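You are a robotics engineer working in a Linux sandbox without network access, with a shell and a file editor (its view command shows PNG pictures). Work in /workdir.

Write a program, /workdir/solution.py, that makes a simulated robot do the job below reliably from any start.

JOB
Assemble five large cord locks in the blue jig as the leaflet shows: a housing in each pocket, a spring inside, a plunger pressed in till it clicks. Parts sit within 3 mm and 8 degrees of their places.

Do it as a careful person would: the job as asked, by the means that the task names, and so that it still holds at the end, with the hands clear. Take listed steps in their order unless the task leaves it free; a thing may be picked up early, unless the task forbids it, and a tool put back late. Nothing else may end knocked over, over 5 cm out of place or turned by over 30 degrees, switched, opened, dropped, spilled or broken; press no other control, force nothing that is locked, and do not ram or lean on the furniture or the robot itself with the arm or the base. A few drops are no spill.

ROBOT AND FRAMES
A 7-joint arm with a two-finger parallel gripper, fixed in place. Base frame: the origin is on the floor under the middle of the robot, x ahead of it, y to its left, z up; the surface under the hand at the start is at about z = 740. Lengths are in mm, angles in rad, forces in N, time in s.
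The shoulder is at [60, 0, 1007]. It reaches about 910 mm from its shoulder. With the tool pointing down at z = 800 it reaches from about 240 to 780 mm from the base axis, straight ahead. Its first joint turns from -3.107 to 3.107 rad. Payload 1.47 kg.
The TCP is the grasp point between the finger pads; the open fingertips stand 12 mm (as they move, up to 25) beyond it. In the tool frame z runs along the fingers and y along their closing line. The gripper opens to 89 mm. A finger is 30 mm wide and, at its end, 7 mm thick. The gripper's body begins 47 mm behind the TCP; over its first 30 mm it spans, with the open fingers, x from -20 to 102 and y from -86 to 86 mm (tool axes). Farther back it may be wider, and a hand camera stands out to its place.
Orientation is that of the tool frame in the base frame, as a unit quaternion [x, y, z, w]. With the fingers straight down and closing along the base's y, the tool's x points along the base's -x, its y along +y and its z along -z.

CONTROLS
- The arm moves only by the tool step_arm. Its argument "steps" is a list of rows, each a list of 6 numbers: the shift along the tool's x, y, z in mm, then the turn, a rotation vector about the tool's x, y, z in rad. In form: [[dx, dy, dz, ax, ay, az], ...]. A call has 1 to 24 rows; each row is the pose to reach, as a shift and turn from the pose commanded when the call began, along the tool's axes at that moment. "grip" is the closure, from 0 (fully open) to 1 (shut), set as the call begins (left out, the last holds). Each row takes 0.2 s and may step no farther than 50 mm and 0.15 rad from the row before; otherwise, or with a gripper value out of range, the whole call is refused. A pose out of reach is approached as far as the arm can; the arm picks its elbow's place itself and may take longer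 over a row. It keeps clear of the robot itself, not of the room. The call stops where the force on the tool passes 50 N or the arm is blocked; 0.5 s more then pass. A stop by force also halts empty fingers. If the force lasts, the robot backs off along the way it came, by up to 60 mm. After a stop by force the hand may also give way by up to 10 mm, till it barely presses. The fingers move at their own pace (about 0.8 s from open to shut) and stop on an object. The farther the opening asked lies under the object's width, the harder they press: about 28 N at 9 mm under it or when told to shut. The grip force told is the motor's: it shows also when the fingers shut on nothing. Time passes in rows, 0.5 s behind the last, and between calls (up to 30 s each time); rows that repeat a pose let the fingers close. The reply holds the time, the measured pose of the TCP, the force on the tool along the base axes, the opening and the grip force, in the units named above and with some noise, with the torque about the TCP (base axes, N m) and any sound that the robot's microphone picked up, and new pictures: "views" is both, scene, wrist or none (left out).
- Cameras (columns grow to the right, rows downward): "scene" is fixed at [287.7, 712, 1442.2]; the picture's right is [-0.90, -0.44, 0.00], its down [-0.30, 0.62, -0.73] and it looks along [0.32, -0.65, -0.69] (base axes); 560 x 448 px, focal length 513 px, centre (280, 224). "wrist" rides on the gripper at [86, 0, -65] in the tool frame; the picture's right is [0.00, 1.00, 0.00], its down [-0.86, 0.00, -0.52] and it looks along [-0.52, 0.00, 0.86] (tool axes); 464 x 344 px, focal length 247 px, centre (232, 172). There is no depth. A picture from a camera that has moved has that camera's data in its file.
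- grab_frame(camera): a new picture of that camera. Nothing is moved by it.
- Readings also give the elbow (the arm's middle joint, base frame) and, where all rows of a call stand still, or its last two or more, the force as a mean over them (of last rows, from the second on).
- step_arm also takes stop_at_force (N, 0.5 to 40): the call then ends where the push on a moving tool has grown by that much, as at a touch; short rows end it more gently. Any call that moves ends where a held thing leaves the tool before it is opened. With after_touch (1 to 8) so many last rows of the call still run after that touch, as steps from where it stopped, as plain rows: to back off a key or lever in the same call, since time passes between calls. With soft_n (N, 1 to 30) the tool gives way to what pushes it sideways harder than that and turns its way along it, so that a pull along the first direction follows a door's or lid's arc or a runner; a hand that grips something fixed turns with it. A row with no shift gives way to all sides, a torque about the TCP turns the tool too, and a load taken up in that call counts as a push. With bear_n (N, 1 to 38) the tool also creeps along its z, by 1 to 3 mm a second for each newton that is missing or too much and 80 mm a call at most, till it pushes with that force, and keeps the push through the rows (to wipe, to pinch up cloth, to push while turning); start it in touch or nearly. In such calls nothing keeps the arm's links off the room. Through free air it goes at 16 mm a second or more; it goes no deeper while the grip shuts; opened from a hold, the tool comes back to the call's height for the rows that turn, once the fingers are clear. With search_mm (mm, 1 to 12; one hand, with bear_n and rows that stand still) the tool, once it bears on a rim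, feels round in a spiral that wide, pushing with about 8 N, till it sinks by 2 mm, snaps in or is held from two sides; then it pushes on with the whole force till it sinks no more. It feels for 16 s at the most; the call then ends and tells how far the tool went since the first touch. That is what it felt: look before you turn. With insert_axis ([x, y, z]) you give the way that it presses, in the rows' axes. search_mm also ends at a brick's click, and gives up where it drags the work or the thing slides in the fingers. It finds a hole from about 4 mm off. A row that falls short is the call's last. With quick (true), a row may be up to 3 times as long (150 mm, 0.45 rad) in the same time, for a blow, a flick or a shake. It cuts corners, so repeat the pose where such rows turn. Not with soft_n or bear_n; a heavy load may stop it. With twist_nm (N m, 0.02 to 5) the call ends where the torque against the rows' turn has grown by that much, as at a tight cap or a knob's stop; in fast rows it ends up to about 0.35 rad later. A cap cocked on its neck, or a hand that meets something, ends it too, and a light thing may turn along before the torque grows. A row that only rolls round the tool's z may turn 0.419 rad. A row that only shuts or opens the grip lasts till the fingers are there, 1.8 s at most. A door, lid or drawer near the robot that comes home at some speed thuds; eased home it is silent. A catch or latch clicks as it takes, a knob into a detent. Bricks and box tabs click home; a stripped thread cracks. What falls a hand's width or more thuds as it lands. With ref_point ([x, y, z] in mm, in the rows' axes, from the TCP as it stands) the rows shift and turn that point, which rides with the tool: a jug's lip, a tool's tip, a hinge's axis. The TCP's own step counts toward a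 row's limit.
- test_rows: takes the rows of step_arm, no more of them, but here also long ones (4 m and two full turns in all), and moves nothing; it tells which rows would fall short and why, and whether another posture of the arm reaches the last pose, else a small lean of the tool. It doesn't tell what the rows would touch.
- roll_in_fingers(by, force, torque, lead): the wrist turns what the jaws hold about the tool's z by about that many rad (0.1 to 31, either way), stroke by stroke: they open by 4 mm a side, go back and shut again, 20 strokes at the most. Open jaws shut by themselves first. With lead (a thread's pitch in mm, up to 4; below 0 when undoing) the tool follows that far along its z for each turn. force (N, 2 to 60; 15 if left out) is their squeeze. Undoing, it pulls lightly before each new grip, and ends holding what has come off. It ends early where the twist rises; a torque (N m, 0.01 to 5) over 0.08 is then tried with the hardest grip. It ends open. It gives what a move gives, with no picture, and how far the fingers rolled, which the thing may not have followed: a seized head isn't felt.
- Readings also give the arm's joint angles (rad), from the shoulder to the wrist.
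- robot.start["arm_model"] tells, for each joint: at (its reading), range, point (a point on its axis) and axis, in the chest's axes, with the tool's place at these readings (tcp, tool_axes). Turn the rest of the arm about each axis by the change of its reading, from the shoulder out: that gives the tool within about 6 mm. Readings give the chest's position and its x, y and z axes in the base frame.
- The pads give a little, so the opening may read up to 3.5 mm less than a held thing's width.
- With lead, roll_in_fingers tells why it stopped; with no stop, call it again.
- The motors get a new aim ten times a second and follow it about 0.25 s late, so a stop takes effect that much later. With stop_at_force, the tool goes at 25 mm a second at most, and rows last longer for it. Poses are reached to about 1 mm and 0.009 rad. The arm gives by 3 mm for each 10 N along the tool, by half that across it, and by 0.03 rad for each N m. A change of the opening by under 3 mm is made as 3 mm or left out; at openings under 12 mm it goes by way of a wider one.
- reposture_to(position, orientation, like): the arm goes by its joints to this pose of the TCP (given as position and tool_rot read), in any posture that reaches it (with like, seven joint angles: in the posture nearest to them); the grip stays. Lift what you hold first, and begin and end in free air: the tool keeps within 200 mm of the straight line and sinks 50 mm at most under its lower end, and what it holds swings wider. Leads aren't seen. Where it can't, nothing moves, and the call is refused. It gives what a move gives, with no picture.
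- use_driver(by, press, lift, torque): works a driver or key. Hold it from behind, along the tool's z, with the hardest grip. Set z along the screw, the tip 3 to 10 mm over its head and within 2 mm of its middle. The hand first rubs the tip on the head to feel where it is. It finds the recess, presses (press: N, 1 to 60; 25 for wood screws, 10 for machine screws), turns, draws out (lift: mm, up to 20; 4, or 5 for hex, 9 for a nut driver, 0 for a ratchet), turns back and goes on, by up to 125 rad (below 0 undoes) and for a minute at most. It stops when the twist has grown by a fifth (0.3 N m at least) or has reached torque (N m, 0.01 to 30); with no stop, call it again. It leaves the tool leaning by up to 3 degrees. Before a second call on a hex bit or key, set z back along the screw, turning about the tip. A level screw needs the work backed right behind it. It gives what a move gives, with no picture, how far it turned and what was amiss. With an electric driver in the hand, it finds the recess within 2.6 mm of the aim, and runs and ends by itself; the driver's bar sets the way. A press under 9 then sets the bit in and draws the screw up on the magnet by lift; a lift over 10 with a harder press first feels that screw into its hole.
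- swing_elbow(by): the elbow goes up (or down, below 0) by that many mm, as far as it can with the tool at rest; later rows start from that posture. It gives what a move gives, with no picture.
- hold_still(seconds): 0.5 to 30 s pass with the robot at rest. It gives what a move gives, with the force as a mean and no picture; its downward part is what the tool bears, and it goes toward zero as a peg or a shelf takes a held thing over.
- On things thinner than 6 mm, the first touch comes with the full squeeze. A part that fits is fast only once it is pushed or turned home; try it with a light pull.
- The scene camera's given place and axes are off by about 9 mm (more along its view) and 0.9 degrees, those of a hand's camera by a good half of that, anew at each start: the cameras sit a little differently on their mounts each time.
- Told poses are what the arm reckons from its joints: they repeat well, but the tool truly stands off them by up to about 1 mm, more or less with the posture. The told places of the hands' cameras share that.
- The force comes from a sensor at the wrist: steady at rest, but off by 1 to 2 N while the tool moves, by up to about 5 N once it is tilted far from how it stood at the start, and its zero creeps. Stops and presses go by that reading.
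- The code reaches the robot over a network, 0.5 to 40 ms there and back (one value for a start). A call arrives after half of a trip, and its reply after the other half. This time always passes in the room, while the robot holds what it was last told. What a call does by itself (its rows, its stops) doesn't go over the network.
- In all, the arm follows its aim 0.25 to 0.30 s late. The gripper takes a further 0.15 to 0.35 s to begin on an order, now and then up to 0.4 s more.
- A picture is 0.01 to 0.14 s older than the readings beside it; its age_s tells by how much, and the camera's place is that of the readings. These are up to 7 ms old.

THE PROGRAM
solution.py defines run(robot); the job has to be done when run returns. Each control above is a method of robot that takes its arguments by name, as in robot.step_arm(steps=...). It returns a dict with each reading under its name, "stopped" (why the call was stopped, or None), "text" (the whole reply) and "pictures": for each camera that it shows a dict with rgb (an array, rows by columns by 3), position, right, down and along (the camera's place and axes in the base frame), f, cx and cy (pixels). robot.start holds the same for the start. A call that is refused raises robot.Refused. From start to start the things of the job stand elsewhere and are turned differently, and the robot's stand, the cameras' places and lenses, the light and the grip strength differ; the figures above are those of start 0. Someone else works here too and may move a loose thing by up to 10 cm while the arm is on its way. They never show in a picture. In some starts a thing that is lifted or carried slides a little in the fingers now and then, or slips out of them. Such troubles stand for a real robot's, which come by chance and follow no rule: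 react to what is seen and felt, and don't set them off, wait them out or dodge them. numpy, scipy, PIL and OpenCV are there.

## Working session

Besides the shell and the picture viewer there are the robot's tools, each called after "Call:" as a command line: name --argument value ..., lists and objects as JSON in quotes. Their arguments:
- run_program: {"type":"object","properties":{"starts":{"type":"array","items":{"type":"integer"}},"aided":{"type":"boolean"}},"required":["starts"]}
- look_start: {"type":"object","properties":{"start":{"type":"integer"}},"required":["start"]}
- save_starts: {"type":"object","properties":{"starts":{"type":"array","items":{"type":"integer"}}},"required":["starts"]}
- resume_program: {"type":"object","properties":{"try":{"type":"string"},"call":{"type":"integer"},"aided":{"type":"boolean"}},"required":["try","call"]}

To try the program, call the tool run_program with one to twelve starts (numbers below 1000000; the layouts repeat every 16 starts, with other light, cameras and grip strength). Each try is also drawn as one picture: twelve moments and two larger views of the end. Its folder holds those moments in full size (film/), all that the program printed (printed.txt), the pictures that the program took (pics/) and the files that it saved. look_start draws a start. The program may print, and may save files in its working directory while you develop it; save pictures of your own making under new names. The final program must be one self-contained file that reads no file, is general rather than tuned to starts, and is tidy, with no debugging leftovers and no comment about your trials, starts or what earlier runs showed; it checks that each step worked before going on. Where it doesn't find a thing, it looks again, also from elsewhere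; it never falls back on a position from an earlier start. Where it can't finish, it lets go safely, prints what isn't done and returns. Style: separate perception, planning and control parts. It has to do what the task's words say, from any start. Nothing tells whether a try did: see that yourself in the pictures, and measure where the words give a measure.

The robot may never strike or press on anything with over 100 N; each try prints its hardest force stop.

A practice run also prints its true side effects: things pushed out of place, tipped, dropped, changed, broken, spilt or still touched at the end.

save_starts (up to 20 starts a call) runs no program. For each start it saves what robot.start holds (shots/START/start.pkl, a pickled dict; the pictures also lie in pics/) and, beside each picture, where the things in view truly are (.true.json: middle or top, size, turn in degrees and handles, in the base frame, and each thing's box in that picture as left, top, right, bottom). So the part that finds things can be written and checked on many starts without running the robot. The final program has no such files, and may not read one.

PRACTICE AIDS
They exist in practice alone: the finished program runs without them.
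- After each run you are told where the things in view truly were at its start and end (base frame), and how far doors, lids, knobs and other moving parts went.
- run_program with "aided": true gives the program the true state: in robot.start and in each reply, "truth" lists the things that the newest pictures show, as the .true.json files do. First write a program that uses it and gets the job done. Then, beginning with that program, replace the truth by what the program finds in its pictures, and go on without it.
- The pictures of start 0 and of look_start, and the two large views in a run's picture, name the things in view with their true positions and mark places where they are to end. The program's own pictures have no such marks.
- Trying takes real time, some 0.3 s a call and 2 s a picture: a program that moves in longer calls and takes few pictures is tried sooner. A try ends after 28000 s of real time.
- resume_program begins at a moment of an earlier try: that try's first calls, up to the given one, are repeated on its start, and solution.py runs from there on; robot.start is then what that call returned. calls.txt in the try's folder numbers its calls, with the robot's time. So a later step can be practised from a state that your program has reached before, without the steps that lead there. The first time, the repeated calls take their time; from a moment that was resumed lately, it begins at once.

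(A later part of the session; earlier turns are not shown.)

```bash
cd /workdir && ls -la src && wc -l src/*.py && cat x_log.py build.sh
```

```text
total 136
drwxr-xr-x  2 agent agent  4096 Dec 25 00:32 .
drwxr-xr-x 10 agent agent  4096 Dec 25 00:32 ..
-rw-r--r--  1 agent agent   566 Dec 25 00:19 00_head.py
-rw-r--r--  1 agent agent  1985 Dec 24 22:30 10_geometry.py
-rw-r--r--  1 agent agent  8059 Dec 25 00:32 15_shapes.py
-rw-r--r--  1 agent agent 10058 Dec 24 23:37 20_views.py
-rw-r--r--  1 agent agent  6573 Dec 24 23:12 22_jig.py
-rw-r--r--  1 agent agent  9448 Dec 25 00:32 24_bench.py
-rw-r--r--  1 agent agent 11228 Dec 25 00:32 26_parts.py
-rw-r--r--  1 agent agent  4911 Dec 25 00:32 28_world.py
-rw-r--r--  1 agent agent  8205 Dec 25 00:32 30_kinematics.py
-rw-r--r--  1 agent agent 12534 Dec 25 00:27 32_grasps.py
-rw-r--r--  1 agent agent  5215 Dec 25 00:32 40_arm.py
-rw-r--r--  1 agent agent  1866 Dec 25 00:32 45_pilot.py
-rw-r--r--  1 agent agent  5746 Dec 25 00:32 50_handling.py
-rw-r--r--  1 agent agent  9403 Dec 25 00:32 60_job.py
   15 src/00_head.py
   75 src/10_geometry.py
  178 src/15_shapes.py
  221 src/20_views.py
  122 src/22_jig.py
  191 src/24_bench.py
  195 src/26_parts.py
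   94 src/28_world.py
  157 src/30_kinematics.py
  237 src/32_grasps.py
  137 src/40_arm.py
   40 src/45_pilot.py
  124 src/50_handling.py
  202 src/60_job.py
 1988 total
import pickle,time,traceback,os
np.set_printoptions(suppress=True,linewidth=200,precision=2)
KEPT=[]; JOB=[]
def fmt(a):
    if isinstance(a,np.ndarray): return str(a.round(2).tolist()).replace(', ',',')
    if isinstance(a,(float,np.floating)): return f'{a:.2f}'
    if isinstance(a,(list,tuple)): return '('+' '.join(fmt(b) for b in a)+')'
    return str(a)
def log(*a):
    with open('log.txt','a') as f: f.write(f"{JOB[0].arm.reading['time_s']:6.0f} "+' '.join(fmt(b) for b in a)+'\n')
_print=print
def print(*a):
    log(*a)
    if not str(a[0]).startswith('  '): _print(*a)
def pp(P): return (P.p,P.R)
def keep(tag,reading,what):
    r=dict(reading); r['tag']=tag
    if isinstance(what,Move): 
        r['what']=dict(kind=what.part.kind.name,part=pp(what.part.pose),hold=pp(what.hold),target=pp(what.target.pose),drop=what.drop)
        if r.get('truth'):
            P=what.part.pose if tag=='hover' else tool_pose(r)*what.hold.inverse()
            T=[t for t in r['truth'] if t['name']=='large '+what.part.kind.name]
            if T:
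                t=min(T,key=lambda t:np.linalg.norm(t['centre']-P.p)); log('   truth',tag,t['centre']-P.p,'tilt',t.get('tilt'),'yaw',t.get('yaw'))
    else: r['what']=what
    r['mount']=pp(JOB[0].pilot.camera.mount); r['jig']=pp(JOB[0].bench.jig); KEPT.append(r)
def describe(m,k):
    if m is None: return 'NONE'
    d=lambda P:f"t{math.degrees(math.asin(P.R[2,0])):.0f} y{math.degrees(wrap(heading(np.cross(UP,P.R[:,1]))-k.outward(P.p))):.0f}"
    return f"{'SEAT' if m.target.exact else 'STAGE'} {'sq' if m.grip.square else 'SKEW'}{m.grip.width} gap{(m.opening-m.grip.width)/2:.1f} {d(m.pick)} -> {d(m.place)} tip{fmt(m.hold([0,0,24]).round())} drop{m.drop:.1f} cost{m.cost:.2f}"
_init=Job.__init__
def init(self,robot): _init(self,robot); JOB.append(self)
Job.__init__=init
_run=run
def run(robot):
    t0=time.time(); c0=time.process_time()
    try: _run(robot)
    except Exception: _print(traceback.format_exc()[-900:])
    pickle.dump(KEPT,open('kept.pkl','wb')); _print(f"sim {JOB[0].arm.reading['time_s']:.0f}s real {time.time()-t0:.0f}s cpu {time.process_time()-c0:.0f}s")
#!/bin/bash
# build.sh [extra.py] : concatenates src/*.py (+ extra) into solution.py ; lib.py is the same without extra
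cd /workdir
python3 - "$@" <<'P'
import glob,sys
parts=[open(f).read().strip('\n') for f in sorted(glob.glob('src/*.py'))]
lib='\n\n\n'.join(parts)+'\n'
open('lib.py','w').write(lib)
open('solution.py','w').write(lib+''.join('\n\n'+open(f).read() for f in sys.argv[1:]))
P
```

```bash
cd /workdir && cat src/00_head.py src/10_geometry.py src/15_shapes.py src/20_views.py
```

```text
"""Assemble five large cord locks in the blue jig (lengths in mm, angles in rad, forces in N).

Perception  finds the jig, calibrates the hand camera on it and on the fingers,
            and fits models of the parts to the pictures.
Planning    picks grasps, places to regrasp and routes, over a height map of the bench.
Control     moves, grips, inserts and presses, and checks each step before the next.
"""

import itertools
import math
from functools import cached_property, lru_cache

import cv2
import numpy as np
from scipy.spatial.transform import Rotation
# ======================================================================
# Geometry
# ======================================================================

UP = np.array([0.0, 0.0, 1.0])


def rot(vector):
    """Rotation matrix of a rotation vector."""
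    return cv2.Rodrigues(np.asarray(vector, float))[0]


def rotvec(matrix):
    return Rotation.from_matrix(matrix).as_rotvec()


def rot_x(angle):
    return rot([angle, 0, 0])


def rot_y(angle):
    return rot([0, angle, 0])


def rot_z(angle):
    return rot([0, 0, angle])


def unit(vector):
    return vector / np.linalg.norm(vector, axis=-1, keepdims=True)


def heading(vector):
    return math.atan2(vector[1], vector[0])


def wrap(angle, period=2 * math.pi):
    return (angle + period / 2) % period - period / 2


def hand_axes(yaw, tilt=0.0):
    """Tool orientation with the camera's side toward `yaw`; with a positive
    tilt the fingers point that way too and the camera rides on top."""
    return rot_z(yaw) @ rot_y(-tilt) @ np.diag([1.0, -1.0, -1.0])


def box(xs, ys, zs):
    return np.array([[x, y, z] for x in xs for y in ys for z in zs], float)


class Pose:
    """A rigid placement; `a * b` chains two, `a(points)` moves points."""

    def __init__(self, p=(0, 0, 0), R=np.eye(3)):
        self.p, self.R = np.array(p, float), np.array(R, float)

    def __call__(self, points):
        return np.asarray(points) @ self.R.T + self.p

    def __mul__(self, other):
        return Pose(self(other.p), self.R @ other.R)

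    def inverse(self):
        return Pose(-self.p @ self.R, self.R.T)

    def shifted(self, shift):
        return Pose(self.p + shift, self.R)

    def nudged(self, step):
        """Shifted by step[:3] and turned about its own origin by step[3:]."""
        return Pose(self.p + step[:3], rot(step[3:6]) @ self.R)

    def gap(self, other):
        """The step that `nudged` needs to get to the other pose."""
        return np.r_[other.p - self.p, rotvec(other.R @ self.R.T)]
# ======================================================================
# Shapes of the things and of the hand
# ======================================================================

TABLE_Z = 740.0                      # about; the jig's fit gives the true height
JIG_SIZE = (235.6, 39.7, 22.0)
POCKET_XS = (-92.0, -46.0, 0.0, 46.0, 92.0)
POCKETS = range(len(POCKET_XS))
POCKET_SIZE = (29.8, 18.8)
POCKET_FLOOR = 6.0                   # heights are above the table
POCKET_CHAMFER = 1.5
BAR_SIZE = (230.0, 29.5, 12.0)
PEG_HEIGHT = 18.0
LOW_THINGS, TALL_THINGS = 48, 125    # heights allowed for the things beside the work
MOUTH_HEIGHT = 42.0                  # of a seated housing
PLUNGER_TOP = 54.0                   # of a plunger that rests on its spring
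FULL_OPENING = 89.0
FINGER_HALF_WIDTH = 15.7


def loft(rings, power=2.0, count=16):
    """Vertices of stacked superellipses, each (z, half width, half thickness)."""
    t = np.arange(count) * 2 * math.pi / count
    c, s = (np.sign(v) * np.abs(v) ** (2 / power) for v in (np.cos(t), np.sin(t)))
    return np.vstack([np.c_[a * c, b * s, np.full(count, z)] for z, a, b in rings])


def slab(levels, half_thickness):
    """Vertices of a flat piece whose outline is given as (z, half width)."""
    return np.vstack([box((-w, w), (-half_thickness, half_thickness), (z,)) for z, w in levels])


def face_openings(half_thickness, *outlines):
    """The same openings, each a list of (x, z), on both faces of a part."""
    return [(np.insert(np.array(points, float), 1, side * half_thickness, axis=1), np.array([0, side, 0]))
            for points in outlines for side in (-1, 1)]


def circle(z, radius):
    return [(radius * math.cos(a), z + radius * math.sin(a)) for a in np.arange(12) * math.pi / 6]


class Grip:
    """A way to pinch a part, in the part's frame: the closing line, the width
    along it and the patches of points on which the pads must bear. Only a
    `square` grip, on two opposite faces, fixes how the part sits in the hand."""

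    def __init__(self, axis, width, patches, cost=0.0, square=True):
        self.axis, self.width, self.patches, self.cost, self.square = axis, width, patches, cost, square
        self.middle = np.mean([patch.mean(axis=0) for patch in patches], axis=0)


def face_grip(axis, width, first, second, cost=0.0):
    """The grip along axis 0 or 1, on faces of these extents along the two other axes."""
    spans = [np.linspace(low, high, 1 + high - low) for low, high in (first, second)]
    return Grip(np.eye(3)[axis], width, [box(*spans[:axis], (0,), *spans[axis:])], cost)


class Kind:
    """A kind of part, as convex pieces about its middle: x is its width, y its
    thickness and z points up in the finished lock."""

    def __init__(self, name, pieces, openings, rests, grips, seat, drop):
        self.name, self.pieces, self.grips = name, pieces, grips
        self.vertices, self.bulk = np.vstack(pieces), pieces[:2]
        self.size = np.ptp(self.vertices, axis=0)
        self.openings = openings     # the rim and the outward normal of each
        self.rests = rests           # the orientations in which it can rest, the likeliest first
        self.seat = seat             # the height of its middle in the jig
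        self.drop = drop             # from how far above that it slides home by itself

    def lift(self, R):
        """How high its middle is when it rests in this orientation."""
        return -(self.vertices @ R[2]).min()

    def yaws(self, rest):
        """Turns about the vertical that make it look different in this orientation."""
        standing = abs(rest[2, 2]) > 0.5
        if self is SPRING:
            return [0.0] if standing else np.arange(12) * math.pi / 12
        return np.arange(10 if standing else 20) * math.pi / 10


UPRIGHT, ON_FACE, ON_EDGE, UPSIDE_DOWN = np.eye(3), rot_x(math.pi / 2), rot_y(math.pi / 2), rot_x(math.pi)

HOUSING = Kind(
    "housing",
    [loft([(-18, 8.6, 6.1), (-15, 10.8, 7.9), (-10, 12.95, 8.45), (-4, 13.9, 8.85), (2, 14.1, 8.95),
           (8, 13.65, 8.95), (14, 12.0, 8.55), (18, 10.5, 7.5)], power=4.4, count=24)],
    openings=[(box((-8.3, 8.3), (-6.2, 6.2), (18,)), UP)] + face_openings(8.9, circle(7.5, 4.45)),
    rests=[UPRIGHT, ON_FACE, ON_EDGE, UPSIDE_DOWN],
    grips=[face_grip(1, 17.9, (-7, 7), (-5, 10)), face_grip(0, 28.2, (-4, 4), (-5, 6), 0.3)],
    seat=24.0, drop=5.0)
SPRING = Kind(
    "spring",
    [loft([(-9, 4.4, 4.4), (9, 4.4, 4.4)])],
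    openings=[],
    rests=[UPRIGHT, ON_FACE],
    grips=[face_grip(0, 8.8, (-1, 1), (-9, 9))],
    seat=18.0, drop=26.0)
PLUNGER = Kind(
    "plunger",
    [slab([(15.4, 2.6), (14.5, 5.7), (13.3, 6.55), (-10.4, 6.55)], 4.35),
     loft([(-10.4, 2.35, 2.35), (-13.5, 2.35, 2.35), (-15.4, 1.25, 1.25)], count=8),
     slab([(-8, 6.55), (-10.4, 6.9)], 4.35)],
    openings=face_openings(4.35, circle(-0.55, 4.35), [(x, z) for x in (-4.35, 4.35) for z in (6.5, 11.4)]),
    rests=[ON_FACE, ON_EDGE, UPRIGHT, UPSIDE_DOWN],
    grips=[face_grip(0, 13.7, (-4, 4), (-10, 13)), face_grip(1, 8.7, (-6, 6), (-10, 14))],
    seat=38.6, drop=7.0)
KINDS = (HOUSING, SPRING, PLUNGER)   # in the leaflet's order


class Part:
    def __init__(self, kind, pose, score=0.0):
        self.kind, self.pose, self.score = kind, pose, score

    @property
    def vertices(self):
        return self.pose(self.kind.vertices)

    @property
    def lying(self):
        return abs(self.pose.R[2, 2]) < 0.7

    def end_for_end(self):
        """The part the other way round, with its body in the same place."""
        return Part(self.kind, self.pose * Pose([0, 0, 5 if self.kind is PLUNGER else 0], UPSIDE_DOWN))

    def distance(self, point):
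        return float(np.linalg.norm((self.pose.p - point)[:2]))


def finger_reach(opening):
    """How far the fingertips stand beyond the TCP: they move on an arc."""
    return float(np.interp(opening, (0, 8, 18, 27, 36, 50, 60, 70, 80, 88.8),
                           (23.3, 23.85, 24.06, 23.87, 23.3, 21.7, 19.9, 17.53, 14.5, 11.16)))


def finger_pieces(opening):
    """Convex pieces of both fingers in the tool frame: plate, pad, rib and link."""
    w = FINGER_HALF_WIDTH
    pieces = [box((-w, w), (1.5, 6.8), (-1.2, -42)),
              np.vstack([box((0.8 - w, w - 0.8), (0, 1.5), (-2.5, -39)), box((2.8 - w, w - 2.8), (0, 1.5), (0,))]),
              box((-7.7, 7.7), (6.8, 13.8), (-10.3, -42)),
              np.vstack([box((-19, 19), (4, 18), (-41,)), box((-19, 19), (-6, 26), (-80,))])]
    root = np.array([0, 0.1 + 0.502 * opening, finger_reach(opening)])
    return [(piece + root) * (1, side, 1) for side in (-1, 1) for piece in pieces]


def box_skin(xs, ys, zs, step):
    """Points that cover the faces of a box."""
    axes = [np.linspace(a, b, max(2, math.ceil(abs(b - a) / step) + 1)) for a, b in (xs, ys, zs)]
    points = box(*axes)
    return points[np.any([(points[:, i] == a[0]) | (points[:, i] == a[-1]) for i, a in enumerate(axes)], axis=0)]


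@lru_cache(maxsize=64)
def finger_points(opening, step=2.5):
    """Points on the ends of the fingers, in the tool frame."""
    w = FINGER_HALF_WIDTH
    one = np.vstack([box_skin((-w, w), (0, 7), (0, -30), step), box_skin((-8, 8), (7, 14), (-10, -30), step)])
    one += (0, 0.502 * opening, finger_reach(opening))
    return np.vstack([one, one * (1, -1, 1)])


@lru_cache(maxsize=64)
def body_points(opening):
    """Points on the rest of the hand and on its camera, in the tool frame."""
    root, wide, tip = opening / 2 + 20, max(opening / 2 + 42, 56), finger_reach(opening)
    return np.vstack([box_skin((-19, 19), (-root, root), (tip - 30, -47), 12),
                      box_skin((-22, 22), (-wide, wide), (-47, -77), 15),
                      box_skin((-40, 40), (-58, 58), (-77, -160), 20),
                      box_skin((-15, 15), (-17, 17), (-30, 0), 10) @ rot_y(-0.54).T + (86, 0, -65),
                      box_skin((40, 95), (-8, 8), (-90, -135), 15)])


def hand_points(opening, step=2.5):
    return np.vstack([finger_points(opening, step), body_points(opening)])
# ======================================================================
# Perception: pictures and outlines
# ======================================================================

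def sample(image, uv, outside=0.0, border=cv2.BORDER_CONSTANT):
    """The image's values at points of any array shape."""
    flat = np.asarray(uv, np.float32).reshape(-1, 2)
    grid = np.zeros((-(-max(len(flat), 1) // 256) * 256, 2), np.float32)
    grid[:len(flat)] = flat
    values = cv2.remap(image, grid.reshape(-1, 256, 2), None, cv2.INTER_LINEAR,
                       borderMode=border, borderValue=outside)
    return values.ravel()[:len(flat)].reshape(np.shape(uv)[:-1])


def disc(size):
    return cv2.getStructuringElement(cv2.MORPH_ELLIPSE, (size, size))


def ramp(values, zero, one):
    return np.clip((values - zero) / (one - zero), 0, 1).astype(np.float32)


def paint_hull(image, uv, value):
    cv2.fillConvexPoly(image, cv2.convexHull(np.round(np.asarray(uv) * 16).astype(np.int32)), value, cv2.LINE_8, 4)


class Camera:
    """The hand camera's place on the tool: as told at first, then as calibrated."""

    def __init__(self, start):
        self.mount = tool_pose(start).inverse() * camera_pose(start["pictures"]["wrist"])


def tool_pose(reading):
    return Pose(reading["position"], Rotation.from_quat(reading["tool_rot"]).as_matrix())


def camera_pose(picture):
    axes = np.c_[picture["right"], picture["down"], picture["along"]]
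    return Pose(picture["position"], Rotation.from_matrix(axes).as_matrix())


class View:
    """A picture, the place it was taken from and the maps made from it.
    With a `camera` it is the hand camera's picture, else the scene camera's."""

    def __init__(self, reading, camera=None):
        picture = reading["pictures"]["wrist" if camera else "scene"]
        self.rgb, self.f, self.size = picture["rgb"], picture["f"], picture["rgb"].shape[1::-1]
        self.centre = np.array([picture["cx"], picture["cy"]]) - 0.5
        self.camera, self.told = camera, camera_pose(picture)
        self.tool, self.opening = tool_pose(reading), reading["opening"]

    @property
    def pose(self):
        return self.tool * self.camera.mount if self.camera else self.told

    def project(self, points, pose=None):
        pose = pose or self.pose
        local = (points - pose.p) @ pose.R
        return local[..., :2] / np.maximum(local[..., 2:], 5.0) * self.f + self.centre

    def on_plane(self, uv, z):
        """The points at height z that these pixels show."""
        pose = self.pose
        rays = np.c_[(uv - self.centre) / self.f, np.ones(len(uv))] @ pose.R.T
        return pose.p + rays * ((z - pose.p[2]) / np.minimum(rays[:, 2], -1e-3))[:, None]

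    def homography(self, origin, x_step, y_step):
        """From the cells of a flat grid to pixels."""
        pose = self.pose
        lens = np.array([[self.f, 0, self.centre[0]], [0, self.f, self.centre[1]], [0, 0, 1]])
        return lens @ pose.R.T @ np.c_[x_step, y_step, origin - pose.p]

    def scale(self, point):
        """Pixels to a mm at that point."""
        pose = self.pose
        return self.f / max((point - pose.p) @ pose.R[:, 2], 20.0)

    @cached_property
    def unmasked(self):
        """1 where the hand hides nothing."""
        mask = np.ones(self.rgb.shape[:2], np.uint8)
        if self.camera:
            for piece in finger_pieces(self.opening):
                paint_hull(mask, self.project(piece, self.camera.mount), 0)
        return cv2.erode(mask, disc(5)).astype(np.float32)

    @cached_property
    def colour(self):
        """The picture as shares of the bare table's colour nearby."""
        image = self.rgb.astype(np.float32) + 1
        small = cv2.resize(image, None, fx=0.25, fy=0.25, interpolation=cv2.INTER_AREA)
        value = small.max(axis=2)
        pale = (small.min(axis=2) > 0.62 * value) & (value > 0.7 * np.percentile(value, 70))
        typical = np.median(small[pale] if pale.any() else small.reshape(-1, 3), axis=0)
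        share = small / typical
        bare = (np.ptp(share, axis=2) < 0.12) & (share.mean(axis=2) > 0.7) & (share.mean(axis=2) < 1.4)
        weight = cv2.GaussianBlur(bare.astype(np.float32), (0, 0), 7)[..., None]
        level = (cv2.GaussianBlur(small * bare[..., None], (0, 0), 7) + 0.03 * typical) / (weight + 0.03)
        return image / cv2.resize(level, self.size)

    @cached_property
    def value(self):
        return self.colour.max(axis=2)

    @cached_property
    def blueness(self):
        return self.colour[..., 2] - self.colour[..., 0]

    @cached_property
    def redness(self):
        return -cv2.GaussianBlur(self.blueness, (0, 0), 0.8) / (cv2.GaussianBlur(self.value, (0, 0), 0.8) + 0.1)

    @cached_property
    def dark(self):
        """1 for black plastic, 0 for table, wood and jig."""
        return ramp(self.value, 0.8, 0.56) * ramp(self.redness, 0.13, 0.05) * ramp(self.redness, -0.42, -0.26)

    @cached_property
    def gleam(self):
        """How far thin bright lines stand out, with the gaps between them filled."""
        pale = cv2.GaussianBlur(np.minimum(self.colour[..., 2], self.colour[..., 0] + 0.15), (0, 0), 0.6)
        lines = pale - np.maximum(cv2.morphologyEx(pale, cv2.MORPH_OPEN, disc(7)), 0.75)
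        return cv2.morphologyEx(np.clip(lines, 0, 0.25), cv2.MORPH_CLOSE, disc(9))

    @cached_property
    def wire(self):
        """1 for the coils of a spring."""
        return ramp(self.gleam, 0.035, 0.11)

    @cached_property
    def lightness(self):
        """Rises from black plastic to anything else, dark wood too."""
        return self.value + np.abs(self.blueness)

    @cached_property
    def stuff(self):
        """1 where something other than the table shows, be it lit or shaded."""
        colour = cv2.GaussianBlur(self.colour, (0, 0), 1.0)
        odd = (colour.max(axis=2) < 0.45) | (np.ptp(colour, axis=2) > 0.24 * colour.max(axis=2)) | (self.wire > 0.6)
        return cv2.morphologyEx(odd.astype(np.float32), cv2.MORPH_CLOSE, disc(19))

    @cached_property
    def blue(self):
        r, g, b = cv2.split(cv2.GaussianBlur(self.colour, (0, 0), 0.7))
        return ((b - r > 0.35 * b) & (b - r > 0.12) & (b > g)).astype(np.uint8)


def outline(pieces, spacing):
    """Points on the joint outline of projected convex pieces. Each lies between
    vertices i and j (counted through all pieces), the share w along; returns
    i, j, w and the outward normals."""
    hulls = []
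    for uv in pieces:
        order = cv2.convexHull(uv.astype(np.float32), returnPoints=False)[:, 0]
        sides = np.roll(uv[order], -1, axis=0) - uv[order]
        lengths = np.linalg.norm(sides, axis=1) + 1e-9
        hulls.append((order, lengths, np.c_[sides[:, 1], -sides[:, 0]] / lengths[:, None]))
    found, first = [], 0
    for uv, (order, lengths, normals) in zip(pieces, hulls):
        ends = np.cumsum(lengths)
        along = np.arange(spacing / 2, ends[-1], spacing)
        side = np.searchsorted(ends, along)
        i, j, w = order[side], np.roll(order, -1)[side], (1 - (ends[side] - along) / lengths[side])[:, None]
        probes = uv[i] * (1 - w) + uv[j] * w + 0.7 * normals[side]
        free = np.ones(len(side), bool)
        for other, (other_order, _, other_normals) in zip(pieces, hulls):
            if other is not uv:
                free &= (probes @ other_normals.T - (other[other_order] * other_normals).sum(axis=1)).max(axis=1) > 0
        found.append((i[free] + first, j[free] + first, w[free], normals[side][free]))
        first += len(uv)
    return [np.concatenate(column) for column in zip(*found)]


def outline_points(view, pieces, spacing, pose=None):
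    """The points of the pieces that make their outline, and its normals."""
    i, j, w, normals = outline([view.project(piece, pose) for piece in pieces], spacing)
    vertices = np.vstack(pieces)
    return vertices[i] * (1 - w) + vertices[j] * w, normals


def find_edges(image, uv, normals, reach):
    """Where the image rises most along each normal, within `reach` pixels, and how steeply."""
    steps = np.arange(-reach - 1, reach + 1.01, 0.5)
    across = normals[:, ::-1] * (-1, 1)
    lines = uv[:, None] + normals[:, None] * steps[:, None]
    profile = sum(sample(image, lines + k * across[:, None], np.nan) for k in (-1, 0, 1)) / 3
    slope, steps = np.nan_to_num(profile[:, 2:] - profile[:, :-2]), steps[2:-2]
    before, middle, after = slope[:, :-2], slope[:, 1:-1], slope[:, 2:]
    merit = np.where((middle >= after) & (middle > before), middle * np.exp(-0.6 * (steps / reach) ** 2), 0)
    best = merit.argmax(axis=1)
    a, b, c = (values[np.arange(len(uv)), best] for values in (before, middle, after))
    offset = steps[best] + np.clip(0.25 * (a - c) / np.minimum(a - 2 * b + c, -1e-6), -0.25, 0.25)
    return uv + normals * offset[:, None], np.where(merit.max(axis=1, initial=0) > 0, b, 0)


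class EdgeMatch:
    """Points of a model, each with the edge that was found near it in a view."""

    def __init__(self, view, points, uv, normals, image, reach, least):
        found, strength = find_edges(image, uv, normals, reach)
        good = strength > least
        self.view, self.points, self.normals, self.found = view, points[good], normals[good], found[good]
        self.asked = len(points)

    def errors(self, pose, camera=None):
        return ((self.view.project(pose(self.points), camera) - self.found) * self.normals).sum(axis=1)


def solve(errors, start, spread, stiffness=1e-3):
    """Robust least squares by a few Gauss-Newton steps. Errors well over `spread`
    count little; each unknown times its `stiffness` counts as one more error."""
    x = np.array(start, float)
    pull = np.diag(np.broadcast_to(stiffness, x.shape) ** 2.0)
    for _ in range(4):
        now = errors(x)
        slopes = np.array([(errors(x + 1e-4 * step) - now) / 1e-4 for step in np.eye(len(x))]).T
        weight = 1 / (1 + (now / spread) ** 2)
        x -= np.linalg.solve(slopes.T * weight @ slopes + pull, slopes.T @ (weight * now) + pull @ x)
    return x
```

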